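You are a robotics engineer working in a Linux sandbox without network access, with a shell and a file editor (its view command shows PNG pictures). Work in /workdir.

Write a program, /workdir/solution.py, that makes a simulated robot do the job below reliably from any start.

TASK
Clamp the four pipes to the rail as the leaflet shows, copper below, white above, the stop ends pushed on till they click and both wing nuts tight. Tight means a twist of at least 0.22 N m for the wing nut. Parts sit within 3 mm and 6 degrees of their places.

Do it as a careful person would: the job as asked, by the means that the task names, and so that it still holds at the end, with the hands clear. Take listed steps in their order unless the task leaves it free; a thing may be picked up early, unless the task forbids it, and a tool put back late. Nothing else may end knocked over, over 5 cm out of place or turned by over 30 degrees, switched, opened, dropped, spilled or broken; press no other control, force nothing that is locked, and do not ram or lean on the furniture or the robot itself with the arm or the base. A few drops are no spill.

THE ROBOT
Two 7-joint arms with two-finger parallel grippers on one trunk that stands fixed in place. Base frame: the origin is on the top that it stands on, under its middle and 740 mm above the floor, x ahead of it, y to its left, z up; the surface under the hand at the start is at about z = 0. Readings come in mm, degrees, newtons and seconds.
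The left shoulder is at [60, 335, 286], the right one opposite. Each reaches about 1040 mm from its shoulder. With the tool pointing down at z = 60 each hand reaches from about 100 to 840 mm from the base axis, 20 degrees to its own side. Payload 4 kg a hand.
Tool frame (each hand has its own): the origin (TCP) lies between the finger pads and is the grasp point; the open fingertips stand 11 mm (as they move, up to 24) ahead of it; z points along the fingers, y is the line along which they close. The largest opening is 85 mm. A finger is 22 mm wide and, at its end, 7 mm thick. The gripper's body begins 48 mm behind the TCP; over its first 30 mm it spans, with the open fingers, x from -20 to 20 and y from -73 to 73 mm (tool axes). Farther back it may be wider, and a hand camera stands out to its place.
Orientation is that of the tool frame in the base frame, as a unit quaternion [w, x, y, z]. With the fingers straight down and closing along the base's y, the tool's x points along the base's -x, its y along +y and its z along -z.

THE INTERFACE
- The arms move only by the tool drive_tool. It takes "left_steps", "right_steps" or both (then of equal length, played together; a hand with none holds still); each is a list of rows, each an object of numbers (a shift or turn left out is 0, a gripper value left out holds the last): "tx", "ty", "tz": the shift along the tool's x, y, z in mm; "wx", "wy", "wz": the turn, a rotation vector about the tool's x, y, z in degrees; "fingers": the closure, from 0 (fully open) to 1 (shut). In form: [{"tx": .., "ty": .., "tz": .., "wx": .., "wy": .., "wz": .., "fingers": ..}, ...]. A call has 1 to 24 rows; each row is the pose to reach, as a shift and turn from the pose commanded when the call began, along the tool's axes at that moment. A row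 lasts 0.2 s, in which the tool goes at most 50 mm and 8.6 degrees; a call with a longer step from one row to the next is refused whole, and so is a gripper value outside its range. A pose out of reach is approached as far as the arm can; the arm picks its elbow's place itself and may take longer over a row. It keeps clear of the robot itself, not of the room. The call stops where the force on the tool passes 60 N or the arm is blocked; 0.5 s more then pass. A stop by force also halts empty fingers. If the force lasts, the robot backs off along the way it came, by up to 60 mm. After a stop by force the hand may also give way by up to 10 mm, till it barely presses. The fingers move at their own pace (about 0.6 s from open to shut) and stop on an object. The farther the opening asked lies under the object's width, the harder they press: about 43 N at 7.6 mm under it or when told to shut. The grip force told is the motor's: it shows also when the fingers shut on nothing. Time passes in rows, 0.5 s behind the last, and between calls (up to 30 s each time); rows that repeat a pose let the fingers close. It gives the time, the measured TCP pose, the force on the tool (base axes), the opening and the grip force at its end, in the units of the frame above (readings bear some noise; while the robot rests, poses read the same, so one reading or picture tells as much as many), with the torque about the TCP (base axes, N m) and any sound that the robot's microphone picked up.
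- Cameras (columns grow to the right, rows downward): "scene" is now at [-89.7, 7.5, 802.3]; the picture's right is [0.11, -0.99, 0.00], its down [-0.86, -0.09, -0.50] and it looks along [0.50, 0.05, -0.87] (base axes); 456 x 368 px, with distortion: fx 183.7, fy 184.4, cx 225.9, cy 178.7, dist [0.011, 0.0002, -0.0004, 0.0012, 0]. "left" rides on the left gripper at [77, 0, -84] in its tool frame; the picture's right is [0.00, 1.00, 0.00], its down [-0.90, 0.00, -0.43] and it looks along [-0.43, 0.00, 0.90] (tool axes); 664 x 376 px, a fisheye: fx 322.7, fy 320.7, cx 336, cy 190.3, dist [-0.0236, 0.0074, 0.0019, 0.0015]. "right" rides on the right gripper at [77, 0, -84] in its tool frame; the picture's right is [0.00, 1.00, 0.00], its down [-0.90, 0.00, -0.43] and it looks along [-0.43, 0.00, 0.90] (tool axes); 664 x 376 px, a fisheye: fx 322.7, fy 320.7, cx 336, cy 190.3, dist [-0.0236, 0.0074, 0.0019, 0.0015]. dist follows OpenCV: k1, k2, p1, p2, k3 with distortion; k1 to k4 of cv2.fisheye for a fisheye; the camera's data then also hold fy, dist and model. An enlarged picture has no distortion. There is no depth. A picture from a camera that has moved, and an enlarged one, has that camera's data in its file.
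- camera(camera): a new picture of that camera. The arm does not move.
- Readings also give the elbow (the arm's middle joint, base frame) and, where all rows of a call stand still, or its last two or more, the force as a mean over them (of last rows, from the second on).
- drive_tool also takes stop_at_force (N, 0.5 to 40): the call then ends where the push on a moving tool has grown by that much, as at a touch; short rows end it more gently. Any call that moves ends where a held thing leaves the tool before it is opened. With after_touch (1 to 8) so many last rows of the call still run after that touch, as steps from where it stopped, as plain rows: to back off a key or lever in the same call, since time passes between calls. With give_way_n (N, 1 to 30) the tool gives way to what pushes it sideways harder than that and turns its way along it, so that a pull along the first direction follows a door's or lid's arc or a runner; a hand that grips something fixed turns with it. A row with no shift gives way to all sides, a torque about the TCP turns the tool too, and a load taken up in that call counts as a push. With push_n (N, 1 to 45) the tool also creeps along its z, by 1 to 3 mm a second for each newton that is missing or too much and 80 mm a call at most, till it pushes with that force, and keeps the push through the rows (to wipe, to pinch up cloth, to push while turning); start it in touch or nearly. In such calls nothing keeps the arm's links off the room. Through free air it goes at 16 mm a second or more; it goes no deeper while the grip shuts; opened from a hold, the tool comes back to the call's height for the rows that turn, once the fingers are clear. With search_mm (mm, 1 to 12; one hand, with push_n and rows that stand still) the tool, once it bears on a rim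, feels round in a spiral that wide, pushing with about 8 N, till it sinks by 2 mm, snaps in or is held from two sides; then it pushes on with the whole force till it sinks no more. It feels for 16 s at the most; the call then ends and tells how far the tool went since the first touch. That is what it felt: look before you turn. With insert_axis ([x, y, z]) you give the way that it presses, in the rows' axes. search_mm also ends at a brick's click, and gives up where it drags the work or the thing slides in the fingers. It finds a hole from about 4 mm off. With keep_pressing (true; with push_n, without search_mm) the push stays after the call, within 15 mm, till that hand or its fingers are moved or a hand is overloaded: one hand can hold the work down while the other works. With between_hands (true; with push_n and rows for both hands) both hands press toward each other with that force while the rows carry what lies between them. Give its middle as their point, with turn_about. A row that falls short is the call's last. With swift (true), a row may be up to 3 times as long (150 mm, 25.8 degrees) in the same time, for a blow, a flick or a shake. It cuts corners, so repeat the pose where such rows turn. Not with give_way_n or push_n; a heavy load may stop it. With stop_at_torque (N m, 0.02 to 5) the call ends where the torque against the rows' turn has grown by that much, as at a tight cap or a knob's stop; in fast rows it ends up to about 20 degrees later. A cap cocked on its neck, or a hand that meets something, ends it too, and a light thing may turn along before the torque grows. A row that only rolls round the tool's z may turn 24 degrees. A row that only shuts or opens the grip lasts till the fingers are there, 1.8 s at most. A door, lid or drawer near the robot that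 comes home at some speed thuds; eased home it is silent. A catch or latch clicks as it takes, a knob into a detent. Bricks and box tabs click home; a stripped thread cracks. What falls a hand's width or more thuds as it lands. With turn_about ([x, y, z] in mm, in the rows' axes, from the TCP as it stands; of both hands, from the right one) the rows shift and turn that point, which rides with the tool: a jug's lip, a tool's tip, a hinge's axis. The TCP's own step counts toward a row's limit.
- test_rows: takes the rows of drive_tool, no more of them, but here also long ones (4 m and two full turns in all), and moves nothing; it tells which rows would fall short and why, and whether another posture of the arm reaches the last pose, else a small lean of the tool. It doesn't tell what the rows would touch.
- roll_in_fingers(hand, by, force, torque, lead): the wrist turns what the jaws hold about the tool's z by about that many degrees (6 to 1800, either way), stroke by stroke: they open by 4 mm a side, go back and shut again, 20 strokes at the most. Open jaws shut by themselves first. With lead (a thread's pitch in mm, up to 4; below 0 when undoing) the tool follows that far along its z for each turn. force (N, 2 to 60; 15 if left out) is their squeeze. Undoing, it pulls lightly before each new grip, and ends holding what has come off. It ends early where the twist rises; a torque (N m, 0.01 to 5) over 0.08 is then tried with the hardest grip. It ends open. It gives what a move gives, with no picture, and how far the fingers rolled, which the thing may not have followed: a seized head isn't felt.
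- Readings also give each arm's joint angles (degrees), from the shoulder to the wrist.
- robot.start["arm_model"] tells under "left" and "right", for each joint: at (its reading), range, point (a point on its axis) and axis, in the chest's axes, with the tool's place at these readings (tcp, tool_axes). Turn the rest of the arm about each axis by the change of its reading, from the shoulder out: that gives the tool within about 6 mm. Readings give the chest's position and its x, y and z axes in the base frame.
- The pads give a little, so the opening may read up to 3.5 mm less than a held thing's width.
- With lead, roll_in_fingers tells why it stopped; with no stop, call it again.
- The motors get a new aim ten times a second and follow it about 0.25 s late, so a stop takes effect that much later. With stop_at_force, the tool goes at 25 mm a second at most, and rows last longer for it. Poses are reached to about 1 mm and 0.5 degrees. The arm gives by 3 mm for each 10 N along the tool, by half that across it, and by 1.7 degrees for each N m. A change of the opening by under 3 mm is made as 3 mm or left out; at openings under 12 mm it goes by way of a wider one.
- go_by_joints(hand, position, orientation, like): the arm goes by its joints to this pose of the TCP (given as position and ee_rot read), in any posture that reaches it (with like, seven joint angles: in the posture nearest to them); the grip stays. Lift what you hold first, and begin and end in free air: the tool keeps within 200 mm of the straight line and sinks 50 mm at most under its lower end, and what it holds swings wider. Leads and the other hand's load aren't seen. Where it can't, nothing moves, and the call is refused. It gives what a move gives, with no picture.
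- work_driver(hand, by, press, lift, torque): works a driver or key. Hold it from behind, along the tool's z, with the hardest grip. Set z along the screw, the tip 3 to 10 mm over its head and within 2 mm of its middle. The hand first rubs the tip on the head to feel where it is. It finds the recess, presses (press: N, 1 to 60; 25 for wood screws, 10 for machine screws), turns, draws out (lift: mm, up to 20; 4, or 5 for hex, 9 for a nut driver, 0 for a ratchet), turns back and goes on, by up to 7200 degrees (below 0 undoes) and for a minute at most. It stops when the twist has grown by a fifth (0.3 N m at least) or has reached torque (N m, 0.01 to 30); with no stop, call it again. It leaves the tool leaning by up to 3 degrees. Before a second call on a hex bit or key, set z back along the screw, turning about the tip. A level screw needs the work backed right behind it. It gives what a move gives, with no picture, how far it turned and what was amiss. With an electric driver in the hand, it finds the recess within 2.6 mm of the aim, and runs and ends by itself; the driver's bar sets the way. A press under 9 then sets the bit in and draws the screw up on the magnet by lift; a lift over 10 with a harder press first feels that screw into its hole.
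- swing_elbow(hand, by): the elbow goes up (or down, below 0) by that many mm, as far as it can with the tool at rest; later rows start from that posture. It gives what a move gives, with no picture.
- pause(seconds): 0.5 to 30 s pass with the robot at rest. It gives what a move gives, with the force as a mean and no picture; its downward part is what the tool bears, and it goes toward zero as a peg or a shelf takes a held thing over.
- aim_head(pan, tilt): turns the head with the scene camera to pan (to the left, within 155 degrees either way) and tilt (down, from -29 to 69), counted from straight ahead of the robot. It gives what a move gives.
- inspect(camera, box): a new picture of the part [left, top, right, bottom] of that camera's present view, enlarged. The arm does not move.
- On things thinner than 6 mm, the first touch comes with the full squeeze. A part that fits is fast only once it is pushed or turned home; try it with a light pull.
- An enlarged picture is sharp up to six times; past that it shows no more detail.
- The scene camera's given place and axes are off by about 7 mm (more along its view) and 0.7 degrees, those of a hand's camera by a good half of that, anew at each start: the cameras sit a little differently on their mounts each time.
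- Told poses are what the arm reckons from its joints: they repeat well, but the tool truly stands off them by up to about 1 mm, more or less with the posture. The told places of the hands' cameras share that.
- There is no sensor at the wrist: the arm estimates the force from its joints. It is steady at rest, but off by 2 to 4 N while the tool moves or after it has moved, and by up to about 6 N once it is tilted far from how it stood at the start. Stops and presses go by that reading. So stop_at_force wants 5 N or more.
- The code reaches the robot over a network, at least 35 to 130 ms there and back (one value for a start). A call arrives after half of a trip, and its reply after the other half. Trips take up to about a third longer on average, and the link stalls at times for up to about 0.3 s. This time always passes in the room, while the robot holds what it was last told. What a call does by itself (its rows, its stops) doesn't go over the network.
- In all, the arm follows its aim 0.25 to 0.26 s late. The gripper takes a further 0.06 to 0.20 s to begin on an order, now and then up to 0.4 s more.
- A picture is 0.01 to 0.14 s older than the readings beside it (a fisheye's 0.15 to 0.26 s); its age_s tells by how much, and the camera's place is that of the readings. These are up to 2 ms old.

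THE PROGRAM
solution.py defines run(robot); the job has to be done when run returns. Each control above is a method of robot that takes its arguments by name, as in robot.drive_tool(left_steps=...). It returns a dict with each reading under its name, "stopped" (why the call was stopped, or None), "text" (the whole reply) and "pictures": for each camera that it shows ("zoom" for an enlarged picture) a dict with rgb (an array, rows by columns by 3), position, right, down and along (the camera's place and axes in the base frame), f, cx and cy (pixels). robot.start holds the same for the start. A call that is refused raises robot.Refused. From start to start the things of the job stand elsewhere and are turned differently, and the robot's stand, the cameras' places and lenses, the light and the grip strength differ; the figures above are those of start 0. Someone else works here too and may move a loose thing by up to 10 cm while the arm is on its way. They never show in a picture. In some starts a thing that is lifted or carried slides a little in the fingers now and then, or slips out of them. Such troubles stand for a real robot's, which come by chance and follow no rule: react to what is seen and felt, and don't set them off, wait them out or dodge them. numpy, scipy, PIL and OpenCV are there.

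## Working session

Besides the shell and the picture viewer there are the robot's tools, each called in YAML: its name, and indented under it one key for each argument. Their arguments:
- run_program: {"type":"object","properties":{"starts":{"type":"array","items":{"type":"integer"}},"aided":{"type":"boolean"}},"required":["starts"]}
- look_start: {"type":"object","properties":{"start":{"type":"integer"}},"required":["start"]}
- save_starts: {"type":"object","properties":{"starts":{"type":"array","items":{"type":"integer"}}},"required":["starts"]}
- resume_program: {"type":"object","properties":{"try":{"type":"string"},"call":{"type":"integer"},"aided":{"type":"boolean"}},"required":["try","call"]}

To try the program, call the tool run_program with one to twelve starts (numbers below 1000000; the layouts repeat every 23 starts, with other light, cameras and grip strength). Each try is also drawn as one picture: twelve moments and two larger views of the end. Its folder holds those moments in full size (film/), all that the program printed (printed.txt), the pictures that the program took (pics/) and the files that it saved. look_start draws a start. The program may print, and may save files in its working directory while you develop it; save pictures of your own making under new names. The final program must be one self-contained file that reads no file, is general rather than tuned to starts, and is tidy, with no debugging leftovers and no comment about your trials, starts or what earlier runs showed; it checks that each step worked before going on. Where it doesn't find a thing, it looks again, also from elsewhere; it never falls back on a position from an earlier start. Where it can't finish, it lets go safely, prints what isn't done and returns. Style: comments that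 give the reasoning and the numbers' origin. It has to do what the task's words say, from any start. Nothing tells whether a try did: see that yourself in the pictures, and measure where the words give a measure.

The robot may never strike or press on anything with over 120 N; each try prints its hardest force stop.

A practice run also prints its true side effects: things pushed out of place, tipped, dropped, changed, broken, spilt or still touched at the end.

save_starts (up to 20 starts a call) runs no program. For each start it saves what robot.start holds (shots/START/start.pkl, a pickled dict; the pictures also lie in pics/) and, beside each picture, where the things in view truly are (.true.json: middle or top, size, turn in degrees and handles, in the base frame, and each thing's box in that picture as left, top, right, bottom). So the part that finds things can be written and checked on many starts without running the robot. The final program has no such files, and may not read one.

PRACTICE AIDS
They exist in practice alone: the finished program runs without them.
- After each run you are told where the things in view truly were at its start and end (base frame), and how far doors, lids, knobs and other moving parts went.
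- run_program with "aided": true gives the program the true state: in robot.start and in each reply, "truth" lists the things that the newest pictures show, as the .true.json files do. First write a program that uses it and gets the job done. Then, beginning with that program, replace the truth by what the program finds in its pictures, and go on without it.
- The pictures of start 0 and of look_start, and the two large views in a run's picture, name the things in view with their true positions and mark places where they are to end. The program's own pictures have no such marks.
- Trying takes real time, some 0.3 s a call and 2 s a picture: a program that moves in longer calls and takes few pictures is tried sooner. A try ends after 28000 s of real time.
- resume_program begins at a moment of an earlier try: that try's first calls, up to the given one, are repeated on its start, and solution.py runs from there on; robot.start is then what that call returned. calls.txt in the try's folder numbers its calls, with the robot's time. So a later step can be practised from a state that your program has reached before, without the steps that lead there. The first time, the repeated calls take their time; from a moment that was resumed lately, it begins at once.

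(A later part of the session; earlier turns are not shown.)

```bash
cd /workdir && cat src/f_table.py src/g_plans.py src/h_job.py
```

```text
# ------------------------------------------------------------------ what is on the table

# The robot's own mast (foot, plate and pole) and the columns of its arms, measured in the hands' pictures.
ROBOT_BODIES = [Body(Model([post(51, 0, 80), block(-116, 66, -25, 25, 78, 104), post(18, 104, 118, shift(-88)),
                            post(17, 0, 700, pose((-5, 0, 100), Y * -11))]), FLAT),
                Body(Model([post(50, 0, 340)]), shift(60, 330)), Body(Model([post(50, 0, 340)]), shift(60, -330))]
# The wood that a pipe or a cover starts on, in that part's frame.
RACK = Model([block(-92, 92, -48, 48, -25, -15), block(-92, -68, -48, 48, -25, -5), block(68, 92, -48, 48, -25, -5)])
BATTEN = Model([block(-14, 14, -35, 35, -16, -5)])
# What the pipes, the stop ends and the fingers round them pass through, in the rail's frame.
WORKSPACE = Model([block(-146, 180, -64, 64, 23, 120)])
NEEDED = {GREEN: 4, BLACK: 2, COVER: 2, COPPER: 2, WHITE: 2, STOP_END: 4, NUT: 2}
SURE, POSSIBLE = 0.45, 0.22     # of a part's trust


class Table:
    """All that has been seen of the table and the things on it."""

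    def __init__(self):
        self.bare = np.zeros(GROUND.shape[:2], bool)    # where wood has been seen
        self.top = np.zeros(GROUND.shape[:2], np.uint8)
        self.rail, self.leaflet, self.stands = None, [], []
        self.loose, self.fitted = [], []                # the poses of fitted parts are in the rail's frame

    def assembly(self, rail=None, without=None):
        rail = self.rail if rail is None else rail
        return [] if rail is None else [Body(RAIL.model, rail)] + [
            Body(part.kind.model, rail @ part.pose) for part in self.fitted if part is not without]

    def bodies(self, without=None):
        return (ROBOT_BODIES + self.leaflet + self.stands + self.assembly()
                + [part.body for part in self.loose if part is not without])

    @property
    def workspace(self):
        return Body(WORKSPACE, self.rail)

    def missing(self, kinds):
        parts = self.fitted + [part for part in self.loose if part.trust > SURE]
        return [kind for kind in kinds if sum(part.kind is kind for part in parts) < NEEDED[kind]]

    def map(self, view):
        """Add the wood that a view shows. The top is the outline round the largest stretch of it."""
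        self.bare |= cv2.morphologyEx(view.share("wood"), cv2.MORPH_OPEN, disc(4)) > 0
        outline = largest_outline(self.bare)
        if outline is not None:
            self.top = cv2.fillConvexPoly(np.zeros_like(self.top), outline, 1)

    def find_leaflet(self):
        """The leaflet hides the largest part of the top. Its foot is that part's longest side toward
        the rail, and from there it leans back at 45 degrees."""
        hidden = self.top & ~self.bare
        cv2.circle(hidden, to_cells(self.rail[:3, 3]).astype(int).tolist(), round(160 / CELL), 0, -1)
        outline = largest_outline(cv2.morphologyEx(hidden, cv2.MORPH_OPEN, disc(20)))
        if outline is None:
            return
        corners = cv2.approxPolyDP(outline, 8 / CELL, True)[:, 0] * CELL + MAP_CORNER
        sides = np.roll(corners, -1, 0) - corners
        middles, backs = corners + sides / 2, sides @ [[0, 1], [-1, 0]]
        backs *= np.sign((backs * (corners.mean(0) - middles)).sum(1))[:, None]
        foot = (backs * unit(middles - self.rail[:2, 3])).sum(1).argmax()
        half = max(np.linalg.norm(sides[foot]), 420) / 2 + 25
        slope = pose([*middles[foot], 0], Z * heading(backs[foot])) @ spin(Y, -47)
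        self.leaflet = [Body(Model([block(-3, 420, -half, half, -60, 0)]), slope)]

    def note(self, view):
        """Bring the list of loose parts up to date with a view."""
        for body in self.leaflet + self.assembly():
            view.cover(body)
        wood = view.share("wood")
        self.loose = [part for part in self.loose if view.filled(part.body, wood) < 0.6]
        for part in self.loose:
            if part.trust > 0.6 and view.filled(part.body, wood) < 0.2:
                view.cover(part.body)
        # Large things first, since a corner of one may pass for a small one.
        region = cv2.dilate(self.top, np.ones((25, 25), np.uint8))
        for kinds in ([COPPER, WHITE], [GREEN], [BLACK, COVER], [STOP_END, NUT]):
            for part in view.find(kinds, region):
                self.add(part)

    def holds(self, part):
        return sample(self.top, to_cells(part.core)[None]).mean() > 0.7

    def add(self, part):
        """Take a find into the list, unless it is off the top or a better one is in its place."""
        if part.trust < POSSIBLE or not self.holds(part):
            return
        rivals = [other for other in self.loose if part.overlaps(other)]
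        if all(part.trust > other.trust for other in rivals):
            self.loose = [other for other in self.loose if other not in rivals] + [part]
            stand = {COPPER: RACK, WHITE: RACK, COVER: BATTEN}.get(part.kind)
            if stand and part.trust > SURE and not self.fitted:
                self.stands = [body for body in self.stands if gap(body.pose, part.pose)[0] > 20]
                self.stands.append(Body(stand, level(part.pose) @ shift(z=part.kind.rests[0][2, 3] - part.pose[2, 3])))

    def free_spots(self, origin):
        """A few places to set a part down, with their costs: roomy, well inside the top, handy for
        both arms and not far from where the part comes from."""
        spots = grid(np.arange(160, 660, 35), np.arange(-280, 300, 35))
        spots = spots[sample(cv2.erode(self.top, disc(55)), to_cells(spots)[None])[0] > 0]
        rings = [circle_samples(radius, 5, 15)[:, :3] for radius in (10, 30, 50, 70, 90)]
        bodies, costs = self.bodies() + [self.workspace], []
        for spot in spots:
            free = next((count for count, ring in enumerate(rings) if clearance(ring + [*spot, 0], bodies) < 12), len(rings))
            costs.append(len(rings) - free + np.linalg.norm(spot - (380, 30)) / 200 + np.linalg.norm(spot - origin) / 400)
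        chosen = []
        for index in np.argsort(costs):
            if len(chosen) < 4 and all(np.linalg.norm(spots[index] - spot) > 70 for _, spot in chosen):
                chosen.append((costs[index], spots[index]))
        return chosen


# ---------------------------------------------------------------------------- planning

# `hold` is the part's pose in the tool's frame. `placement` is its place in the rail's frame, or None
# if it is only to be set down elsewhere, with the hand at `last_pitch`.
Plan = namedtuple("Plan", "cost arm part grasp hold width placement last_pitch opening", defaults=[None])
TIPPING, CARRYING = (-45, 45), (0, -15, 15, -30, 30)    # pitches of the hand


def same_way_up(first, second):
    return first[2, :3] @ second[2, :3] > 0.9


def placements(kind, place, goal):
    """The poses that count as the goal and that a part can be brought into without tipping it."""
    return [goal @ twin for twin in kind.twins if same_way_up(goal @ twin, place)]


def plain_grasps(kind):
    """Grasps across a part's width, in its level frame, each with a cost for being off the middle,
    and whether the part can be fitted in it. A stop end is pushed on with the camera over its mouth
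    and the wrist not leaning toward the other hand; a nut is turned about the tool's axis."""
    for facing, offset, pitch in itertools.product((0, 180), kind.offsets, CARRYING):
        lean = np.radians(pitch)
        height = PAD * abs(np.sin(lean)) - kind.dip
        fingertips = tool_pose((offset - height * np.tan(lean), 0, height), 0, pitch)
        yield (abs(offset) / 25 + abs(pitch) / 15, spin(Z, facing) @ fingertips @ shift(z=-tip(kind.widths[1])),
               {STOP_END: facing == 0 and pitch <= 0, NUT: pitch == 0}.get(kind, True))


def loose_grasps(kind, place, pitches):
    """Grasps of a part that lies the wrong way up, with their holds, widths and the part's pose afterward.
    For a quarter turn, the hand leans 45 degrees one way to take the part and the other way to leave it,
    so the face that the fingers point to comes to lie below. At other pitches the part is only moved.
    The pads' corners stay 1.3 mm inside that face and the present bottom."""
    stands_round = kind.is_round and abs(place[2, 0]) > 0.7
    for roll, (axis, width), facing, pitch in itertools.product(
            range(0, 180 if stands_round else 1, 30), kind.widths.items(), (-90, 90), pitches):
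        part, way = place @ spin(X, roll), np.sign(pitch)
        frame = pose(part[:3, 3], Z * (heading(part[:3, axis]) + facing))
        after = frame @ spin(Y, 2 * pitch) @ inverse(frame) @ part if pitch in TIPPING else part
        if abs(part[2, axis]) < 0.45 and any(placements(kind, after, rest) for rest in kind.rests):
            x, _, z = apply(inverse(frame) @ part, kind.model.points).T
            inset = PAD * np.sin(np.radians(abs(pitch))) + 1.3
            fingertips = (way * min((way * x).max() - inset, abs(pitch) / 6.5), 0, max(z.min() + inset, -7))
            grasp = frame @ tool_pose(fingertips, 0, pitch) @ shift(z=-tip(width))
            yield grasp, inverse(grasp) @ part, width, after


def turns_needed(kind, place, goal, most=2):
    if placements(kind, place, goal):
        return 0
    later = [turns_needed(kind, after, goal, most - 1) for *_, after in loose_grasps(kind, place, TIPPING) if most]
    return 1 + min(later, default=np.inf)


def room(tool, width, bodies, margins=(20, 12, 8)):
    """What it costs to bring the open hand down to a pose, and the opening that suits it best."""
    options = []
    for margin in margins:
        points = Body(hand_model(width + margin), tool).points
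        least = min(clearance(points + height * Z, bodies) for height in (0, 20, 50, HOVER))
        options.append(((max(9 - least, 0) / 4) ** 2 + (margins[0] - margin) / 8 if least > 2 else np.inf, width + margin))
        if least > 9:
            break
    return min(options)


def cheapest(candidates, complete):
    """The best of some plans whose costs can only grow when they are worked out in full."""
    best = None
    for candidate in sorted(candidates, key=lambda candidate: candidate.cost):
        if candidate.cost >= (best.cost if best else np.inf):
            break
        candidate = complete(candidate)
        if candidate.cost < (best.cost if best else np.inf):
            best = candidate
    return best


class Planner:
    """Chooses arms, grasps and places to set things down."""

    def __init__(self, table, arms):
        self.table, self.arms = table, arms
        self.barred = []    # pairs of an arm and a pose that it turned out not to reach

    def strain(self, arm, tool):
        if any(arm is other and np.less(gap(tool, place), (12, 10)).all() for other, place in self.barred):
            return np.inf
        return max(arm.chain.cost(tool), arm.chain.cost(raised(tool, HOVER)))

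    def options(self, part, goal, fitters):
        """Ways to take a part: to fit it, to tip it toward the right way up, or to move it where it is handier."""
        kind, turns = part.kind, turns_needed(part.kind, part.pose, goal)
        # Two turns are seldom needed, so first look at a part that may lie otherwise than it seemed.
        base = 6 * turns - 4 * (turns == 2 and bool(part.guesses)) + 12 * (part.trust < SURE)
        for arm in self.arms:
            def plan(cost, grasp, hold, width, placement, last_pitch):
                cost += base + self.strain(arm, grasp) + gap(arm.aim, grasp)[0] / 400
                return Plan(cost, arm, part, grasp, hold, width, placement, last_pitch)

            for cost, relative, suits in plain_grasps(kind) if turns == 0 else ():
                grasp = level(part.pose) @ relative
                hold = inverse(grasp) @ part.pose
                for placement in placements(kind, part.pose, goal) if suits and arm in fitters else ():
                    target = arm.rail @ placement @ inverse(hold)
                    yield plan(cost + self.strain(arm, target), grasp, hold, kind.widths[1], placement, None)
                yield plan(cost + 12, grasp, hold, kind.widths[1], None, yaw_and_pitch(grasp)[1])
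            for grasp, hold, width, after in loose_grasps(kind, part.pose, TIPPING) if turns else ():
                if turns_needed(kind, after, goal, 1) < turns:
                    yield plan(0.5 * (arm not in fitters), grasp, hold, width, None, -yaw_and_pitch(grasp)[1])
            for grasp, hold, width, _ in loose_grasps(kind, part.pose, CARRYING) if turns else ():
                pitch = yaw_and_pitch(grasp)[1]
                yield plan(12 + abs(pitch) / 15, grasp, hold, width, None, pitch)

    def choose(self, parts, goal, fitters):
        """The best plan for getting one of these parts to the goal, or None."""
        def complete(plan):
            bodies = self.table.bodies(plan.part)
            cost, opening = room(plan.grasp, plan.width, bodies, (10,) if plan.part.kind is COVER else (20, 12, 8))
            if plan.placement is not None and cost < np.inf:
                cost += room(self.table.rail @ plan.placement @ inverse(plan.hold), plan.width, bodies, (12, 8))[0]
            return plan._replace(cost=plan.cost + cost, opening=opening)

        return cheapest([plan for part in parts for plan in self.options(part, goal, fitters)], complete)

    def parking(self, arm, pitch, goal, fitters):
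        """The best way for a hand at this pitch to set its load down, with the next grasp in mind."""
        kind, hold, bodies = arm.load.kind, arm.load.pose, self.table.bodies()
        tool = tool_pose((0, 0, 0), 0, pitch)
        # However the part has turned between the pads, it is to lie square on the table.
        axis = np.abs((tool @ hold)[2, :3]).argmax()
        up = (tool @ hold)[:3, axis] * np.sign((tool @ hold)[2, axis])
        tool = spin(Y, np.degrees(np.cross(up, Z)[1])) @ tool
        points = apply(tool @ hold, kind.model.points)
        tool = shift(*-(tool @ hold)[:2, 3], -points[:, 2].min()) @ tool
        candidates = []
        for (cost, spot), yaw in itertools.product(self.table.free_spots(arm.aim[:2, 3]), range(0, 360, 30)):
            target = pose([*spot, 0], Z * yaw) @ tool
            candidates.append(Plan(cost + self.strain(arm, target) + gap(arm.aim, target)[1] / 200, arm,
                                   Part(kind, target @ hold), target, hold, arm.width, None, pitch))

        def complete(plan):
            cost, opening = room(plan.grasp, plan.width, bodies, (16, 10))
            if clearance(plan.part.body.points, bodies + [self.table.workspace]) < 10 or not self.table.holds(plan.part):
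                cost = np.inf
            if cost < np.inf and goal is not None:
                later = self.choose([plan.part], goal, fitters)
                cost += min(later.cost if later else np.inf, 30) / 2
            return plan._replace(cost=plan.cost + cost, opening=opening)

        return cheapest(sorted(candidates, key=lambda plan: plan.cost)[:24], complete)


# ----------------------------------------------------------------------------- the job

# Places to look from, for the left hand (x, y, z, yaw, pitch); the right hand mirrors them.
FIRST_LOOKS = [(560, 170, 340, 180, -15), (330, 230, 360, 180, -15), (210, 130, 360, 90, -15)]
MORE_LOOKS = [[(250, 300, 260, 180, 10), (300, 0, 260, 135, -10), (480, 60, 260, 90, -15), (650, 250, 260, 90, -15),
               (680, 400, 260, 90, -15)],
              [(100, 130, 280, -130, 20), (-80, 130, 260, -90, 20)]]
PARK = (400, 560, 380)                          # beside the work and over the leaflet
PASSAGE = [(320, 170), (110, 115), (-110, 115)]  # between an arm's column and the mast


class Job:
    """The two arms, and what is known of the table."""

    def __init__(self, robot):
        readings = dict(robot.start)
        self.robot, self.table = robot, Table()
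        self.arms = [Arm(robot, readings, side) for side in ("left", "right")]
        self.planner = Planner(self.table, self.arms)

    def other(self, arm):
        return self.arms[arm is self.arms[0]]

    # ---- moving about

    def route(self, arm, goal, then, opening):
        """A path that keeps the hand and its load clear of the room, and that the arm can follow
        on to the poses `then`. Paths may rise, go by the passage, and turn the wrist either way."""
        start = arm.aim
        passage = np.array(PASSAGE) * (1, arm.sign)
        detours = [passage[:0]] + [passage[i:j][::way] for i in range(3) for j in range(i + 1, 4)
                                   for way in ((1, -1) if j > i + 1 else (1,))]
        least_turn = wrap(yaw_and_pitch(goal)[0] - yaw_and_pitch(start)[0])
        onward = [blend(first, second, share) for first, second in zip([goal, *then], then) for share in (0.5, 1)]
        paths, costs, rehearsals = [], [], []
        for height, detour, turn in itertools.product((0, 200, 270, 380), detours, least_turn + np.array([-360, 0, 360])):
            ends = np.maximum([start[2, 3], goal[2, 3]], height)
            rises = ends - (start[2, 3], goal[2, 3])
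            if abs(turn) > 440 or (height and rises.sum() < 10):
                continue
            corners = np.c_[np.vstack([start[:2, 3], detour, goal[:2, 3]]), np.linspace(*ends, len(detour) + 2)]
            length = np.linalg.norm(np.diff(corners, axis=0), axis=1).sum()
            path = sweep(start, goal, corners, turn, min(int(max(length / 47, abs(turn) / 24)) + 2, 19))
            # A pose is repeated at a corner, which the lagging arm would cut.
            paths.append(path[:1] * 2 * bool(rises[0]) + path[1:-1] + path[-1:] * 2 * bool(rises[1]) + [goal])
            costs.append((length + 2 * rises.sum()) / 200 + abs(turn) / 150)
            path = sweep(start, goal, corners, turn, 20)
            rehearsals.append([(start + path[0]) / 2] + path + [blend(path[-1], goal, 0.5), goal] + onward)
        strains = arm.chain.rehearse(arm.read("joint angles"), np.array(rehearsals))
        costs += strains.max(1) / 2 + strains[:, -1]
        points = Body(hand_model(opening), FLAT).points
        if arm.load:
            points = np.vstack([points, arm.load.body.points])
        bodies = self.table.bodies() + [Body(hand_model(WIDE_OPEN), self.other(arm).pose)]
        margin = min(18, *[clearance(apply(tool, points), bodies) - 2 for tool in (start, goal)])
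        clear = (paths[index] for index in np.argsort(costs) if all(
            clearance(apply(tool, points), bodies) > margin
            for first, second in zip([start] + paths[index], paths[index]) for tool in creep(first, second, 25)[1:]))
        for path in itertools.islice(clear, 5):
            if arm.reaches(path + list(then)):
                return path
        raise OutOfReach(f"the {arm.side} arm has no way to {goal[:3, 3].round()}")

    def travel(self, arm, goal, then=(), alone=True, opening=WIDE_OPEN):
        """Go to a pose through free air, with the other arm out of the way; an empty hand opens."""
        if alone:
            self.park(self.other(arm))
        arm.lift_elbow()
        if arm.load:
            arm.move(self.route(arm, goal, then, arm.opening))
        else:
            arm.move(self.route(arm, goal, then, opening), opening)

    def go_to_any(self, arm, goals):
        """Go to the handiest of some poses that the arm can get to."""
        for goal in sorted(goals, key=lambda tool: arm.chain.cost(tool) + gap(arm.aim, tool)[1] / 200)[:4]:
            with contextlib.suppress(OutOfReach):
                return self.travel(arm, goal)
        raise OutOfReach(f"the {arm.side} arm has no way to {goals[0][:3, 3].round()}")

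    def park(self, arm):
        """Go aside, with the hand turned about as it is now, but away from the last joint's ends."""
        place = np.array(PARK) * (1, arm.sign, 1)
        if np.linalg.norm(arm.aim[:3, 3] - place) > 20:
            roll = np.clip(-arm.sign * arm.read("joint angles")[6], -100, 100)
            self.travel(arm, tool_pose(place, arm.bearing(place) + 180 + roll), alone=False)

    # ---- looking

    def tour(self, looks):
        """Yield an arm with a wide picture from each of the places that it can get to."""
        for arm in sorted(self.arms, key=lambda arm: abs(arm.aim[1, 3])):
            for x, y, z, yaw, pitch in looks:
                with contextlib.suppress(OutOfReach):
                    self.travel(arm, tool_pose((x, arm.sign * y, z), arm.sign * yaw, pitch))
                    yield arm, arm.look()

    def view(self, picture, fingers):
        view = View(picture, ROBOT_BODIES + [fingers])
        self.table.map(view)
        return view

    def survey(self):
        """Find the rail, calibrate both cameras on it, and then find the leaflet and the parts."""
        shots, rails = [], []
        for looks in (FIRST_LOOKS, MORE_LOOKS[0]):
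            for arm, picture in self.tour(looks):
                shots.append((arm, picture, arm.fingers))
                rails += self.view(picture, arm.fingers).find([RAIL], self.table.top)
            rail = max(rails, key=lambda part: part.trust, default=None)
            if rail and rail.trust > POSSIBLE:
                break
        else:
            raise Hopeless("the rail wasn't found")
        self.table.rail = rail.pose
        self.table.find_leaflet()
        for arm in sorted(self.arms, key=lambda arm: abs(arm.aim[1, 3])):
            self.calibrate(arm)
        self.table.bare[:] = False
        views = [self.view(picture.corrected(arm.correction), fingers) for arm, picture, fingers in shots]
        self.table.find_leaflet()
        for view in views:
            self.table.note(view)
        self.search(MORE_LOOKS, NEEDED)

    def search(self, tours, kinds):
        """Look from more places for as long as parts of these kinds are missing."""
        for looks in tours:
            if self.table.missing(kinds):
                for arm, picture in self.tour(looks):
                    self.table.note(self.view(picture, arm.fingers))
                    if not self.table.missing(kinds):
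                        return

    def calibrate(self, arm):
        """Views from four sides tell the camera's offset, which turns with the hand, from the rail's place."""
        bearing, fits = arm.bearing(self.table.rail[:3, 3]), []
        for roll, pitch, distance, aside in ((50, -15, 300, -100), (135, 10, 290, 100), (225, -25, 310, -100),
                                             (310, 0, 290, 100), (180, -10, 350, 0), (90, -10, 350, 0)):
            if len(fits) < 4:
                with contextlib.suppress(OutOfReach):
                    self.travel(arm, arm.lookout(self.table.rail[:3, 3], bearing + roll, pitch, distance, aside))
                    picture = arm.look_at(Body(RAIL.model, self.table.rail), 25)
                    fit = Fit(picture, RAIL.model, self.table.rail, self.table.rail, [9, 9, 7, 1, 1, 2], [arm.fingers],
                              grid(span(18, 1.5), span(18, 1.5), span(9, 4.5), [0], [0], span(1.5, 0.75)))
                    fits += [fit] if fit.support > 0.55 else []
        if len(fits) < 3:
            raise Hopeless(f"the {arm.side} camera doesn't see the rail well enough")
        arm.correction, arm.rail = calibrate(fits, self.table.rail)
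        self.table.rail = arm.rail
```

```bash
cd /workdir && sed -n 1,260p src/i_steps.py
```

```text
    # ---- taking and leaving parts

    def candidates(self, kind):
        """The loose parts of a kind, after a search if none is known."""
        if not any(part.kind is kind and part.trust > SURE for part in self.table.loose):
            self.search([FIRST_LOOKS] + MORE_LOOKS, [kind])
        return [part for part in self.table.loose if part.kind is kind]

    def look_about(self, arm, point):
        """Bring the list of loose parts up to date round a point."""
        bearing = arm.bearing(point)
        lookouts = [arm.lookout(point * (1, 1, 0), bearing + roll, pitch, 330)
                    for roll in range(60, 301, 60) for pitch in (-20, 0, 20)]
        with contextlib.suppress(OutOfReach):
            self.go_to_any(arm, lookouts)
        self.table.note(self.view(arm.look(), arm.fingers))

    def examine(self, arm, part):
        """Measure a part from close by. If it isn't as expected, see what is there instead."""
        picture, screens = arm.look_at(part.body, 15), [arm.fingers] + ROBOT_BODIES
        fit = best_fit(picture, part.kind, [part.pose] + part.guesses, screens, 8)
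        if fit.support < 0.75 and part.kind in SMALL:
            fit = best_fit(picture, part.kind, [fit.pose] + [pose(part.pose[:3, 3] * (1, 1, 0), Z * yaw) @ rest
                                                             for rest in part.kind.rests for yaw in (0, 30, 60)], screens, 15)
        log("examine", part.kind.name, fit.support, twist(inverse(part.pose) @ fit.pose), fit=fit)
        if fit.support > 0.6:
            part.pose, part.trust, part.guesses = fit.pose, 1.0, []
            return True
        self.table.loose.remove(part)
        self.look_about(arm, part.pose[:3, 3])
        return False

    def approach(self, plan):
        """Go to where the part is seen well: over the grasp, or for a pipe higher up and crosswise."""
        arm, place = plan.arm, plan.part.pose
        try:
            if plan.part.kind.model is PIPE_MODEL:
                self.go_to_any(arm, [arm.lookout(place[:3, 3], heading(place[:3, 0]) + turn, pitch, 250)
                                     for turn in (-90, 90) for pitch in (-15, 10)])
            else:
                self.travel(arm, raised(plan.grasp, HOVER), then=[plan.grasp])
        except OutOfReach:
            self.planner.barred.append((arm, plan.grasp))
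            return False
        return True

    def take(self, plan, goal, fitters):
        """Measure a plan's part, plan again, and pick it up. Returns the new plan if the part is ready to
        be fitted; one that had to be tipped or moved is set down again."""
        arm, part = plan.arm, plan.part
        if self.approach(plan) and self.examine(arm, part):
            plan = self.planner.choose([part], goal, fitters)
            if plan and plan.arm is arm and self.pick(plan):
                if plan.placement is not None:
                    return plan
                self.set_down(arm, plan.last_pitch, goal, fitters)
        return None

    def fetch(self, kind, goal, fitters):
        """Take a part in a grasp that suits its place."""
        misses = 0
        for _ in range(14):
            plan = self.planner.choose(self.candidates(kind), goal, fitters)
            if plan is None:
                misses += 1
                if misses == 3:
                    raise Hopeless(f"no {kind.name} is in sight and within reach")
                self.table.loose = [part for part in self.table.loose if part.kind is not kind]
                self.planner.barred = []
            elif plan := self.take(plan, goal, fitters):
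                return plan
        raise Setback(f"no {kind.name} could be got ready")

    def clear_workspace(self):
        """Move away the loose parts that are in the way of the pipes and stop ends."""
        for _ in range(8):
            for part in self.table.loose:
                goal = next((goal for kind, goal in STEPS[len(self.table.fitted):] if kind is part.kind), None)
                if goal is not None and clearance(part.body.points, [self.table.workspace]) < 1:
                    if plan := self.planner.choose([part], goal, ()):
                        self.take(plan, goal, ())
                        break

    def pick(self, plan):
        arm, part = plan.arm, plan.part
        log("pick", arm.side, part.kind.name, plan.cost, plan.grasp[:3, 3], np.array(yaw_and_pitch(plan.grasp)), plan.opening, plan.placement is not None)
        try:
            self.travel(arm, raised(plan.grasp, HOVER), then=[plan.grasp], opening=plan.opening)
        except OutOfReach:
            self.planner.barred.append((arm, plan.grasp))
            return False
        arm.move([raised(plan.grasp, 55)])
        if part.kind is COVER:
            # It is only 4 mm thick, so the fingertips first find what it lies on. They reach
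            # 1.3 mm further as they close.
            short = arm.feel(raised(plan.grasp, -1.8), beyond=3, force=5)
            arm.move([at_height(arm.aim, arm.pose[2, 3] + 1.6)])
        else:
            short = arm.feel(plan.grasp, force=8)
        log("  short", short, arm.read("wrist_force"))
        self.table.loose.remove(part)
        if short > 2.5:
            raise Setback(f"the {arm.side} hand met something on its way to the {part.kind.name}")
        arm.close_on(plan.width)
        arm.load, arm.pitch = Part(part.kind, plan.hold), yaw_and_pitch(plan.grasp)[1]
        arm.move([raised(arm.aim, HOVER)])
        return True

    def check_load(self, arm):
        """Measure how the part sits in the hand. It can only slide and turn in the plane of the pads."""
        load = arm.load
        picture = arm.look_at(Body(load.kind.model, arm.pose @ load.pose), 15)
        tool = picture.told @ inverse(arm.mount)
        body, about = Body(load.kind.model, tool @ load.pose), tool @ shift(z=12)
        along = FIXED if body.model is PIPE_MODEL else 6    # a pipe's ends are out of sight
        fit = Fit(picture, *body, about, [along / 2, 0.7, 3, FIXED, 5, FIXED], [arm.fingers],
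                  grid(span(along, along / 4) if along > 1 else [0], [0], span(6, 1.5), [0], span(12, 3), [0]))
        log("in hand", load.kind.name, fit.support, fit.change, arm.opening, fit=fit)
        if fit.support < 0.4:
            raise Setback(f"the {load.kind.name} has shifted in the {arm.side} hand")
        change, sight = fit.change * (1, 0, 1, 0, 1, 0), unit((load.pose - arm.mount)[:3, 3] * (1, 0, 1))
        # Only its size tells how far the part is from the camera, and that is good to about 2 percent.
        if abs(change[:3] @ sight) < 2.5:
            change[:3] -= sight * (change[:3] @ sight)
        load.pose = inverse(tool) @ fit.placed(change)

    def set_down(self, arm, pitch, goal=None, fitters=()):
        """Put the load on a free spot of the table."""
        for _ in range(4):
            plan = self.planner.parking(arm, pitch, goal, fitters)
            if plan is None:
                break
            log("set down", plan.cost, plan.part.pose[:3, 3], np.array(yaw_and_pitch(plan.grasp)))
            try:
                self.travel(arm, raised(plan.grasp, HOVER), then=[plan.grasp])
            except OutOfReach:
                self.planner.barred.append((arm, plan.grasp))
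                continue
            try:
                self.check_load(arm)
                doubt = 6
            except Setback:
                doubt = 40
            target = plan.part.pose @ inverse(arm.load.pose)
            arm.move([raised(target, 50)])
            short = arm.feel(target, beyond=5, force=5)
            log("  short", short, arm.read("wrist_force"))
            if short < doubt:
                self.table.loose.append(plan.part)
                arm.leave(plan.opening)
                return
            arm.move([raised(target, HOVER)])
            self.table.note(self.view(arm.look(), arm.fingers))
            self.planner.barred.append((arm, plan.grasp))
        raise Setback("there is no room to set a part down")

    # ---- fitting parts

    def bring(self, plan, place):
        """Carry the load to over its place, and return the tool's pose that puts it there."""
        arm = plan.arm
        target = place @ inverse(arm.load.pose)
        try:
            self.travel(arm, raised(target, HOVER), then=[target])
        except OutOfReach:
            self.planner.barred.append((arm, target))
            raise
        self.check_load(arm)
        return place @ inverse(arm.load.pose)

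    def place_of(self, plan):
        """Where the load is to be, as the arm reckons it. A pipe or stop end keeps its roll."""
        return plan.arm.rail @ plan.placement

    def seat(self, arm, target, tolerance):
        """Lower the load till it bears, which has to be at the right height, and leave it."""
        short = arm.feel(target, beyond=4)
        log("  seat", short, arm.read("wrist_force"))
        if abs(short) > tolerance:
            raise Setback(f"the {arm.load.kind.name} came to rest {short:.0f} mm off its height")
        arm.leave(room(target, arm.width, self.table.assembly(arm.rail), (12, 8))[1])

    def thread(self, plan):
        """Put a clamp or a cover over its stud. If it lands on the stud's tip, try round about."""
        arm, place = plan.arm, self.place_of(plan)
        self.bring(plan, place)
        height = arm.rail[2, 3] + STUD_TOP - apply(place, arm.load.kind.model.points)[:, 2].min()
        for nudge in NUDGES:
            target = shift(*nudge) @ place @ inverse(arm.load.pose)
            arm.move([raised(target, height + 6)])
            short = arm.feel(raised(target, height - 6), slow=10)
            log("  entry", nudge, short, arm.read("wrist_force"))
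            if short < 2:
                return self.seat(arm, target, 3)
            arm.move([raised(arm.aim, 8)])
            self.check_load(arm)
        raise Setback(f"the {arm.load.kind.name} doesn't go over the stud")

    def lay(self, plan):
        """Lay a pipe in its grooves. If it is tilted a little, they right it as it is let go."""
        target = self.bring(plan, self.place_of(plan))
        plan.arm.move([raised(target, 25)])
        self.seat(plan.arm, target, 6)

    def regrip(self, arm, grasp, kind, alone=True, margin=10):
        """Grip a part that is on the rail."""
        width = kind.widths[1]
        self.travel(arm, raised(grasp, HOVER), then=[grasp], alone=alone, opening=width + margin)
        arm.move([raised(grasp, 40)])
        if arm.feel(grasp, force=8) > 2.5:
            raise Setback(f"the {arm.side} hand met something on its way to the {kind.name}")
        arm.close_on(width)

    def hold(self, pipe, alone):
        """Grip a pipe in the clamps. 30 mm off its middle and leaning by 8 degrees, the hand is
        clear of both the nearer stud and the hand at the stop end."""
        grasp = self.holder.rail @ pipe.pose @ tool_pose((-30, 0, 0), 0, 8) @ shift(z=pipe.kind.dip - 1.5 - tip(22))
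        self.regrip(self.holder, grasp, pipe.kind, alone)

    def release(self, pipe, grasp):
        """Slide a held pipe along its grooves to its place, and let go."""
        self.holder.move([shift(*-pipe.pose[0, 3] * self.holder.rail[:3, 0]) @ grasp] * 2)
        pipe.pose[0, 3] = 0
        self.holder.leave(32)

    def pipe_for(self, goal):
        return next(part for part in self.table.fitted if part.kind.model is PIPE_MODEL
                    and np.allclose(part.pose[1:3, 3], goal[1:3, 3]))

    def push_on(self, plan):
        """Bring a stop end's mouth over its pipe, which the other hand holds, and push it home."""
        arm, pipe = plan.arm, self.pipe_for(plan.placement)
        # Its mouth begins 5 mm before the pipe's end, and it goes on by 22 mm.
        place = arm.rail @ shift(pipe.pose[0, 3] + 27) @ plan.placement
        self.bring(plan, place)
        self.hold(pipe, alone=False)
        for nudge in NUDGES:
            self.check_load(arm)
            start = shift(*arm.rail[:3, 1:3] @ nudge) @ place @ inverse(arm.load.pose)
            if gap(arm.aim, start)[0] > 40:
                arm.move([raised(start, 40)])
                if arm.feel(start, force=8) > 2:
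                    raise Setback("something is in the stop end's way")
            arm.move([start])
            short = arm.feel(shift(*-11 * arm.rail[:3, 0]) @ start, slow=11)
            log("  mouth", nudge, short, arm.read("wrist_force"))
            if short < 3:
                return self.push_home(pipe)
            arm.move([start])
        raise Setback("the stop end doesn't go over the pipe")

    def push_home(self, pipe):
        """Push till the click; push fits take up to 45 N. The arms give by about 5 mm and a degree
        for 10 N, so each step also makes up for what they have given."""
        arm, holder, way = self.pusher, self.holder, -self.pusher.rail[:3, 0]
        # A wrist joint bears 9 N m, or 30 N at the fingers. With the elbow aside, two of them share the load.
        arm.swing_elbow(-70)
        goals, grasp, arm.load = {hand: hand.pose for hand in self.arms}, holder.aim, None
        for _ in range(24):
            goals[arm] = shift(*way * (way @ (arm.pose - goals[arm])[:3, 3] + 4)) @ goals[arm]
```

```bash
cd /workdir && sed -n 260,500p src/i_steps.py; cat x_log.py; cat rs.py; cat dbg.sh
```

```text
            goals[arm] = shift(*way * (way @ (arm.pose - goals[arm])[:3, 3] + 4)) @ goals[arm]
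            reply = self.drive_both({hand: blend(hand.pose, goal, 0.75) @ inverse(hand.pose) @ hand.aim
                                     for hand, goal in goals.items()})
            push, clicked = -way @ arm.read("wrist_force"), "snap" in str(reply.get("heard"))
            log("  push", way @ (arm.pose - holder.pose)[:3, 3], push, way @ holder.read("wrist_force"), twist(inverse(goals[arm]) @ arm.pose), twist(inverse(goals[holder]) @ holder.pose), reply.get("heard"), reply["stopped"])
            if clicked or push > 50 or reply["stopped"] or arm.opening < 20:
                break
        self.drive_both({hand: hand.pose for hand in self.arms})
        arm.leave(38)
        self.release(pipe, grasp)
        if not clicked:
            raise Setback("the stop end didn't click")

    def drive_both(self, goals):
        reply = self.arms[0].call("drive_tool", **{f"{arm.side}_steps": [arm.row(goal)] * 2 for arm, goal in goals.items()})
        for arm, goal in goals.items():
            arm.aim = arm.pose if reply["stopped"] else goal
        return reply

    def turn(self, arm, axis, angle, lead=0.0, step=22.0, **options):
        """Turn the hand clockwise about an upright axis, following a thread. Returns the angle turned."""
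        turned, about = 0.0, shift(*axis)
        for size in np.diff(np.linspace(0, angle, int(abs(angle) / min(170, 22 * step)) + 2)):
            def after(part):
                return shift(z=-lead * part / 360) @ about @ spin(Z, -part) @ inverse(about) @ arm.aim

            rows = [arm.row(after(part)) for part in np.linspace(0, size, int(abs(size) / step) + 2)[1:]]
            reply = arm.call("drive_tool", **{f"{arm.side}_steps": rows + rows[-1:]}, **options)
            size -= wrap(heading(arm.pose[:3, 0]) - heading(after(size)[:3, 0])) if reply["stopped"] else 0
            arm.aim, turned = after(size), turned + size
            if reply["stopped"]:
                break
        arm.mind_load()
        return turned

    def screw_on(self, plan):
        """Start a wing nut on its stud, and then turn it down."""
        arm, place = plan.arm, self.place_of(plan)
        seated = self.bring(plan, place)[2, 3]
        # The height of the hand at which the nut meets the stud's tip.
        meeting = seated + arm.rail[2, 3] + STUD_TOP - apply(place, NUT.model.points)[:, 2].min()
        for nudge in NUDGES[:7]:
            axis = place[:2, 3] + nudge
            arm.move([shift(*(axis - (arm.aim @ arm.load.pose)[:2, 3])) @ at_height(arm.aim, meeting + 8)])
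            self.turn(arm, axis, arm.roll - 330)
            short = arm.feel(at_height(arm.aim, meeting), slow=5, beyond=4, force=5)
            arm.drive([at_height(arm.aim, arm.pose[2, 3] - 1.2)])
            log("  touch", nudge, short, arm.pose[2, 3], arm.read("wrist_force"))
            self.turn(arm, axis, 300, LEAD)
            # A nut that has taken the thread holds the hand back from rising.
            height = arm.pose[2, 3]
            arm.drive([at_height(arm.aim, height + 3)])
            log("  pull", height, arm.pose[2, 3], arm.read("wrist_force"), arm.read("moment"))
            if arm.pose[2, 3] < height + 1.3:
                arm.load = None
                arm.drive([at_height(arm.aim, height)])
                return self.tighten(arm, axis, seated)
        raise Setback("the wing nut doesn't take the thread")

    def tighten(self, arm, axis, seated):
        """Turn a nut in strokes of half a turn till it is tight; the hand is then at the height `seated`."""
        while arm.aim[2, 3] > seated - 2:
            if arm.roll < 168:
                arm.grip(56)    # the wings span 42 mm
                self.turn(arm, axis, -180)
                arm.close_on(NUT.widths[1])
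            stroke, near = min(arm.roll - 12, 180), arm.aim[2, 3] < seated + 2
            stroke -= self.turn(arm, axis, stroke, LEAD, 9 if near else 22, stop_at_torque=0.5)
            log("  stroke", stroke, arm.roll, arm.pose[2, 3] - seated, arm.aim[2, 3] - seated, arm.opening, arm.read("wrist_force"), arm.read("moment"))
            while stroke > 1:
                if arm.read("moment")[2] > TIGHT:
                    return arm.leave(56)
                stroke -= self.turn(arm, axis, min(4, stroke), LEAD)
                log("    ", stroke, arm.read("moment"))
        raise Setback("the wing nut doesn't get tight")

    # ---- checking and mending

    def review(self, kind, goal):
        """See how a part sits on the rail, measured in one picture with the rail itself, and add it to the
        fitted parts if it is there. From above, heights are hard to see; they are felt as a part is put on."""
        arm = self.nearest
        self.go_to_any(arm, [arm.lookout(apply(arm.rail, (0, 0, 40)), heading(arm.rail[:3, 0]) + turn, pitch, 300)
                             for turn in (-90, 90) for pitch in (0, -15)])
        picture = arm.look_at(Body(RAIL.model, arm.rail), 60)
        rail = Fit(picture, RAIL.model, arm.rail, arm.rail, [1.5, 1.5, 0.5, FIXED, FIXED, 0.3],
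                   self.table.assembly(arm.rail)[1:] + [arm.fingers, Body(kind.model, arm.rail @ goal)]).pose

        def measure(part):
            places, screens = [rail @ part.pose], self.table.assembly(rail, part) + [arm.fingers]
            if part.kind is NUT:    # it may stand at any height and turn of its thread
                places = [places[0] @ spin(Z, yaw) for yaw in range(0, 180, 15)]
                slack, trials = [0.7, 0.7, 6, FIXED, FIXED, 10], grid([0], [0], range(0, 9, 2), [0], [0], span(6, 3))
            elif part.kind.is_round:
                slack, trials = [15, 1, FIXED, FIXED, FIXED, 0.3], grid(span(30, 1), [0], [0], [0], [0], [0])
            else:
                slack, trials = [1, 1, 0.3, 0.3, 0.3, 10], grid([0], [0], [0], [0], [0], span(20, 2))
            fit = max((Fit(picture, part.kind.model, place, pose(place[:3, 3], rail[:3, :3]), slack, screens, trials)
                       for place in places), key=lambda fit: fit.support)
            # The part below may have much the same outline, but not the same colour.
            colours = sort_colours(picture, picture.project(apply(fit.pose, part.kind.model.core))[None])
            log("review", part.kind.name, fit.support, colours[part.kind.colours[0]].mean(), fit.change, fit=fit)
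            if fit.support < 0.4 or colours[part.kind.colours[0]].mean() < 0.4:
                return False
            seen = inverse(rail) @ fit.pose
            part.pose = shift(seen[0, 3] - part.pose[0, 3]) @ part.pose if part.kind.is_round else seen
            return True

        part = Part(kind, goal)
        if measure(part):
            self.table.fitted.append(part)
        if kind is STOP_END:
            measure(self.pipe_for(goal))
        return part if part in self.table.fitted else None

    def in_place(self, part, goal):
        """Within half of what the task allows. A bare pipe is centred anyway after its stop end is on."""
        if part.kind.is_round:
            return abs(self.pipe_for(goal).pose[0, 3]) < (1.5 if part.kind is STOP_END else 5)
        return part.pose[2, 3] < goal[2, 3] + 2.5 if part.kind is NUT else gap(part.pose, goal)[1] < 3

    def straighten(self, part, goal):
        """Slide a pipe to the middle. A clamp or a cover turns on its stud as the fingers close on it."""
        if part.kind.is_round:
            self.hold(self.pipe_for(goal), alone=True)
            return self.release(self.pipe_for(goal), self.holder.aim)
        self.table.fitted.remove(part)
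        arm = self.nearest
        self.regrip(arm, self.grasp_on_rail(arm, part.kind, goal), part.kind, margin=20)
        arm.leave(part.kind.widths[1] + 10)

    def grasp_on_rail(self, arm, kind, place):
        grasps = [(cost, raised(level(arm.rail @ place) @ relative, 1)) for cost, relative, suits in plain_grasps(kind) if suits]
        return min(grasps, key=lambda pair: pair[0] + self.planner.strain(arm, pair[1])
                   + room(pair[1], kind.widths[1], self.table.assembly(arm.rail), (12,))[0])[1]

    def fasten(self, part, goal):
        """Go on with a nut or a stop end that is on, but not yet fast."""
        self.table.fitted.remove(part)
        arm = self.nearest if part.kind is NUT else self.pusher
        grasp = self.grasp_on_rail(arm, part.kind, part.pose)
        if part.kind is NUT:
            self.regrip(arm, grasp, NUT)
            self.tighten(arm, (arm.rail @ goal)[:2, 3], grasp[2, 3] + goal[2, 3] - part.pose[2, 3])
        else:
            self.travel(arm, raised(grasp, HOVER), then=[grasp], opening=38)
            self.hold(self.pipe_for(goal), alone=False)
            self.regrip(arm, grasp, STOP_END, alone=False)
            self.push_home(self.pipe_for(goal))

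    def let_go(self):
        """After a setback, free the hands and lift them; a load is set down on the table."""
        for arm in sorted(self.arms, key=lambda arm: arm.load is not None):
            with contextlib.suppress(Setback):
                if not arm.load:
                    arm.grip(min(max(arm.opening, arm.width) + 10, WIDE_OPEN))
                arm.move([raised(arm.aim, np.clip(HOVER + 90 - arm.aim[2, 3], 0, HOVER + 20))])
                if arm.load:
                    self.set_down(arm, arm.pitch)

    def fit(self, kind, goal):
        """Carry out one step, and go on trying till it is seen to be done."""
        part, fast = None, False
        for _ in range(7):
            try:
                if part is None:
                    fast = kind not in (STOP_END, NUT)
                    if kind.is_round:
                        self.clear_workspace()
                    plan = self.fetch(kind, goal, [self.pusher] if kind is STOP_END else self.arms)
                    {STOP_END: self.push_on, NUT: self.screw_on, COPPER: self.lay, WHITE: self.lay}.get(kind, self.thread)(plan)
                elif fast and kind is not NUT:
                    self.straighten(part, goal)
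                else:
                    self.fasten(part, goal)
                fast = True
            except Setback as setback:
                print(f"Setback: {setback}.")
                log("SETBACK", setback)
                arm = min(self.arms, key=lambda arm: arm.aim[2, 3])
                spot = arm.aim[:3, 3]
                self.let_go()
                self.look_about(arm, spot)
            self.table.fitted = [other for other in self.table.fitted if other is not part]
            part = self.review(kind, goal)
            if part is None:
                self.search([FIRST_LOOKS] + MORE_LOOKS, [kind])
            elif fast and self.in_place(part, goal):
                return
        raise Hopeless(f"the {kind.name} couldn't be fitted")

    @property
    def nearest(self):
        return min(self.arms, key=lambda arm: gap(arm.aim, self.table.rail)[0])

    @property
    def pusher(self):
        """The arm toward which the rail's arrow points."""
        return max(self.arms, key=lambda arm: arm.chain.shoulder @ self.table.rail[:3, 0])

    @property
    def holder(self):
        return self.other(self.pusher)


LEAD, TIGHT = 1.25, 0.5
NUDGES = [np.zeros(2)] + [radius * np.array([np.cos(angle), np.sin(angle)])
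                          for radius, count in ((1.3, 6), (2.6, 12)) for angle in np.arange(count) * 2 * np.pi / count]


def on_studs(kind, height, turn=FLAT):
    return [(kind, shift(x, 0, height) @ spin(Z, 90) @ turn) for x in (-STUD_X, STUD_X)]


def in_grooves(kind, height, x=0.0):
    return [(kind, shift(x, y, height)) for y in (-PIPE_Y, PIPE_Y)]


STEPS = (on_studs(GREEN, 32) + in_grooves(COPPER, 42) + in_grooves(STOP_END, 42, 132) + on_studs(BLACK, 64)
         + in_grooves(WHITE, 86) + in_grooves(STOP_END, 86, 132) + on_studs(GREEN, 96, OVER) + on_studs(COVER, 108)
         + on_studs(NUT, 118.3))


def run(robot):
    job, done = Job(robot), 0
    try:
        job.survey()
        for kind, goal in STEPS:
            job.fit(kind, goal)
            done += 1
    except (Setback, Hopeless, robot.Refused) as reason:
        print(f"Giving up: {reason}. Not fitted: {', '.join(kind.name for kind, _ in STEPS[done:])}.")
        job.let_go()
    for arm in job.arms:
        with contextlib.suppress(Setback):
            job.park(arm)
import pickle, time, traceback
np.set_printoptions(precision=2,suppress=True,linewidth=200)
LIMIT=2300; JOB=[None]; NCALL=[0]; T0=time.time()
def log(*a,fit=None):
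    j=JOB[0]
    print(f"[{NCALL[0]} {j.arms[0].readings['time_s']:.0f}s]",*[round(float(x),2) if isinstance(x,(float,np.floating)) else x for x in a],flush=True)
    if fit is not None:
        im=fit.picture.rgb[:,:,::-1].copy(); w=getattr(fit,'weights',np.zeros(len(fit.points)))
        if len(w)!=len(fit.points): w=np.zeros(len(fit.points))
        for p,q in zip(fit.pixels(fit.change) if len(w) else [],w): cv2.circle(im,(int(p[0]*16),int(p[1]*16)),16,(255,255,0) if q>.5 else (0,0,255),-1,cv2.LINE_AA,4)
        keepfit(fit); cv2.imwrite(f"fit_{NCALL[0]:04d}.jpg",im)
_oi=Fit.__init__
def _ni(self,*a): self.args=a; _oi(self,*a)
Fit.__init__=_ni
def mname(m):
    for k in [RAIL,*NEEDED]:
        if k.model is m: return k.name
    for o in range(90):
        if finger_model(o) is m: return o
def keepfit(f):
    p,m,g,ab,sl,*r=f.args
    pickle.dump(dict(png=cv2.imencode('.png',p.rgb)[1],pic={k:v for k,v in vars(p).items() if k not in ('rgb','blurs')},model=mname(m),rest=(g,ab,sl),
       screens=[(mname(b[0]),b[1]) for b in (r[0] if r else []) if mname(b[0]) is not None],trials=r[1] if len(r)>1 else None),open(f'fit_{NCALL[0]:04d}.pkl','wb'))
class Counted:
    def __init__(s,r): s.r=r; s.start=r.start; s.Refused=r.Refused
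    def __getattr__(s,n):
        def f(**k):
            NCALL[0]+=1
            out=getattr(s.r,n)(**k)
            if out.get('time_s',0)>s.start['time_s']+LIMIT: raise Hopeless('TEST TIME LIMIT')
            if n!='test_rows' and (out.get('heard') or out.get('stopped') and 'stop_at' not in str(k.keys())): print('   !!',NCALL[0],n,out.get('heard'),out.get('stopped'))
            if n=='test_rows' and 'every row' not in out['text']: print('   ??',NCALL[0],out['text'][:170])
            return out
        return f
KINDS={k.name:k for k in NEEDED}
def save(job,i):
    T=job.table; pk=lambda ps:[(p.kind.name,p.pose,p.trust,p.guesses) for p in ps]
    pickle.dump(dict(i=i,call=NCALL[0],bare=np.packbits(T.bare),top=np.packbits(T.top),rail=T.rail,leaflet=[(b.model.solids[0].low,b.model.solids[0].high,b.pose) for b in T.leaflet],
      stands=[(b.model is RACK,b.pose) for b in T.stands],loose=pk(T.loose),fitted=pk(T.fitted),arms=[(a.correction,a.rail,a.mount,a.aim,None,{k:v for k,v in a.lens.items() if k!='rgb'}) for a in job.arms]),open(f'state_{i:02d}.pkl','wb'))
    print('SAVED',i,'call',NCALL[0],'cpu',round(time.process_time()),'wall',round(time.time()-T0))
def restore(robot,d):
    st=robot.start; st.setdefault('pictures',{})
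    for side,a in zip(('left','right'),d['arms']): st['pictures'][side]=dict(a[5],rgb=np.zeros((376,664,3),np.uint8))
    job=Job(robot); T=job.table; sh=T.bare.shape; up=lambda ps:[Part(KINDS[n],p,t,g) for n,p,t,g in ps]
    T.bare=np.unpackbits(d['bare'])[:T.bare.size].reshape(sh)>0; T.top=np.unpackbits(d['top'])[:T.bare.size].reshape(sh); T.rail=d['rail']
    T.leaflet=[Body(Model([block(l[0],h[0],l[1],h[1],l[2],h[2])]),p) for l,h,p in d['leaflet']]; T.stands=[Body(RACK if r else BATTEN,p) for r,p in d['stands']]
    T.loose,T.fitted=up(d['loose']),up(d['fitted'])
    for a,x in zip(job.arms,d['arms']): a.correction,a.rail,a.mount,a.aim=x[:4]
    NCALL[0]=d['call']
    return job
STATE=None
def run(robot):
    if "debug" in globals(): return debug(robot)
    robot=Counted(robot); first=0
    if STATE:
        import base64,zlib; d=pickle.loads(zlib.decompress(base64.b64decode(STATE))); JOB[0]=job=restore(robot,d); first=d['i']
    else:
        JOB[0]=job=Job(robot); job.survey()
        for a in job.arms: log('cal',twist(a.correction),twist(a.rail))
        for p in job.table.loose: log(' ',p.kind.name,p.pose[:3,3].round(),p.trust)
    for i,(kind,goal) in list(enumerate(STEPS))[first:]:
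        save(job,i)
        try: job.fit(kind,goal)
        except (Setback,Hopeless) as e: traceback.print_exc(); print('SETBACK',e); return
    for a in job.arms: job.park(a)
    log('DONE')
# rs.py run step : build a solution that resumes from the saved state; prints the call number
import sys,pickle,base64,zlib,subprocess
raw=open(f'/workdir/runs/{sys.argv[1]}/state_{int(sys.argv[2]):02d}.pkl','rb').read()
s=open('/workdir/x_log.py').read().replace('STATE=None','STATE='+repr(base64.b64encode(zlib.compress(raw)).decode()))
open('/workdir/x_res.py','w').write(s); subprocess.run(['/workdir/build.sh','x_res.py']); print('call',pickle.loads(raw)['call'])
#!/bin/sh
# dbg.sh run step : resume state + debug() from x_dbg.py
cd /workdir; python rs.py $1 $2; cat x_dbg.py >> solution.py
```

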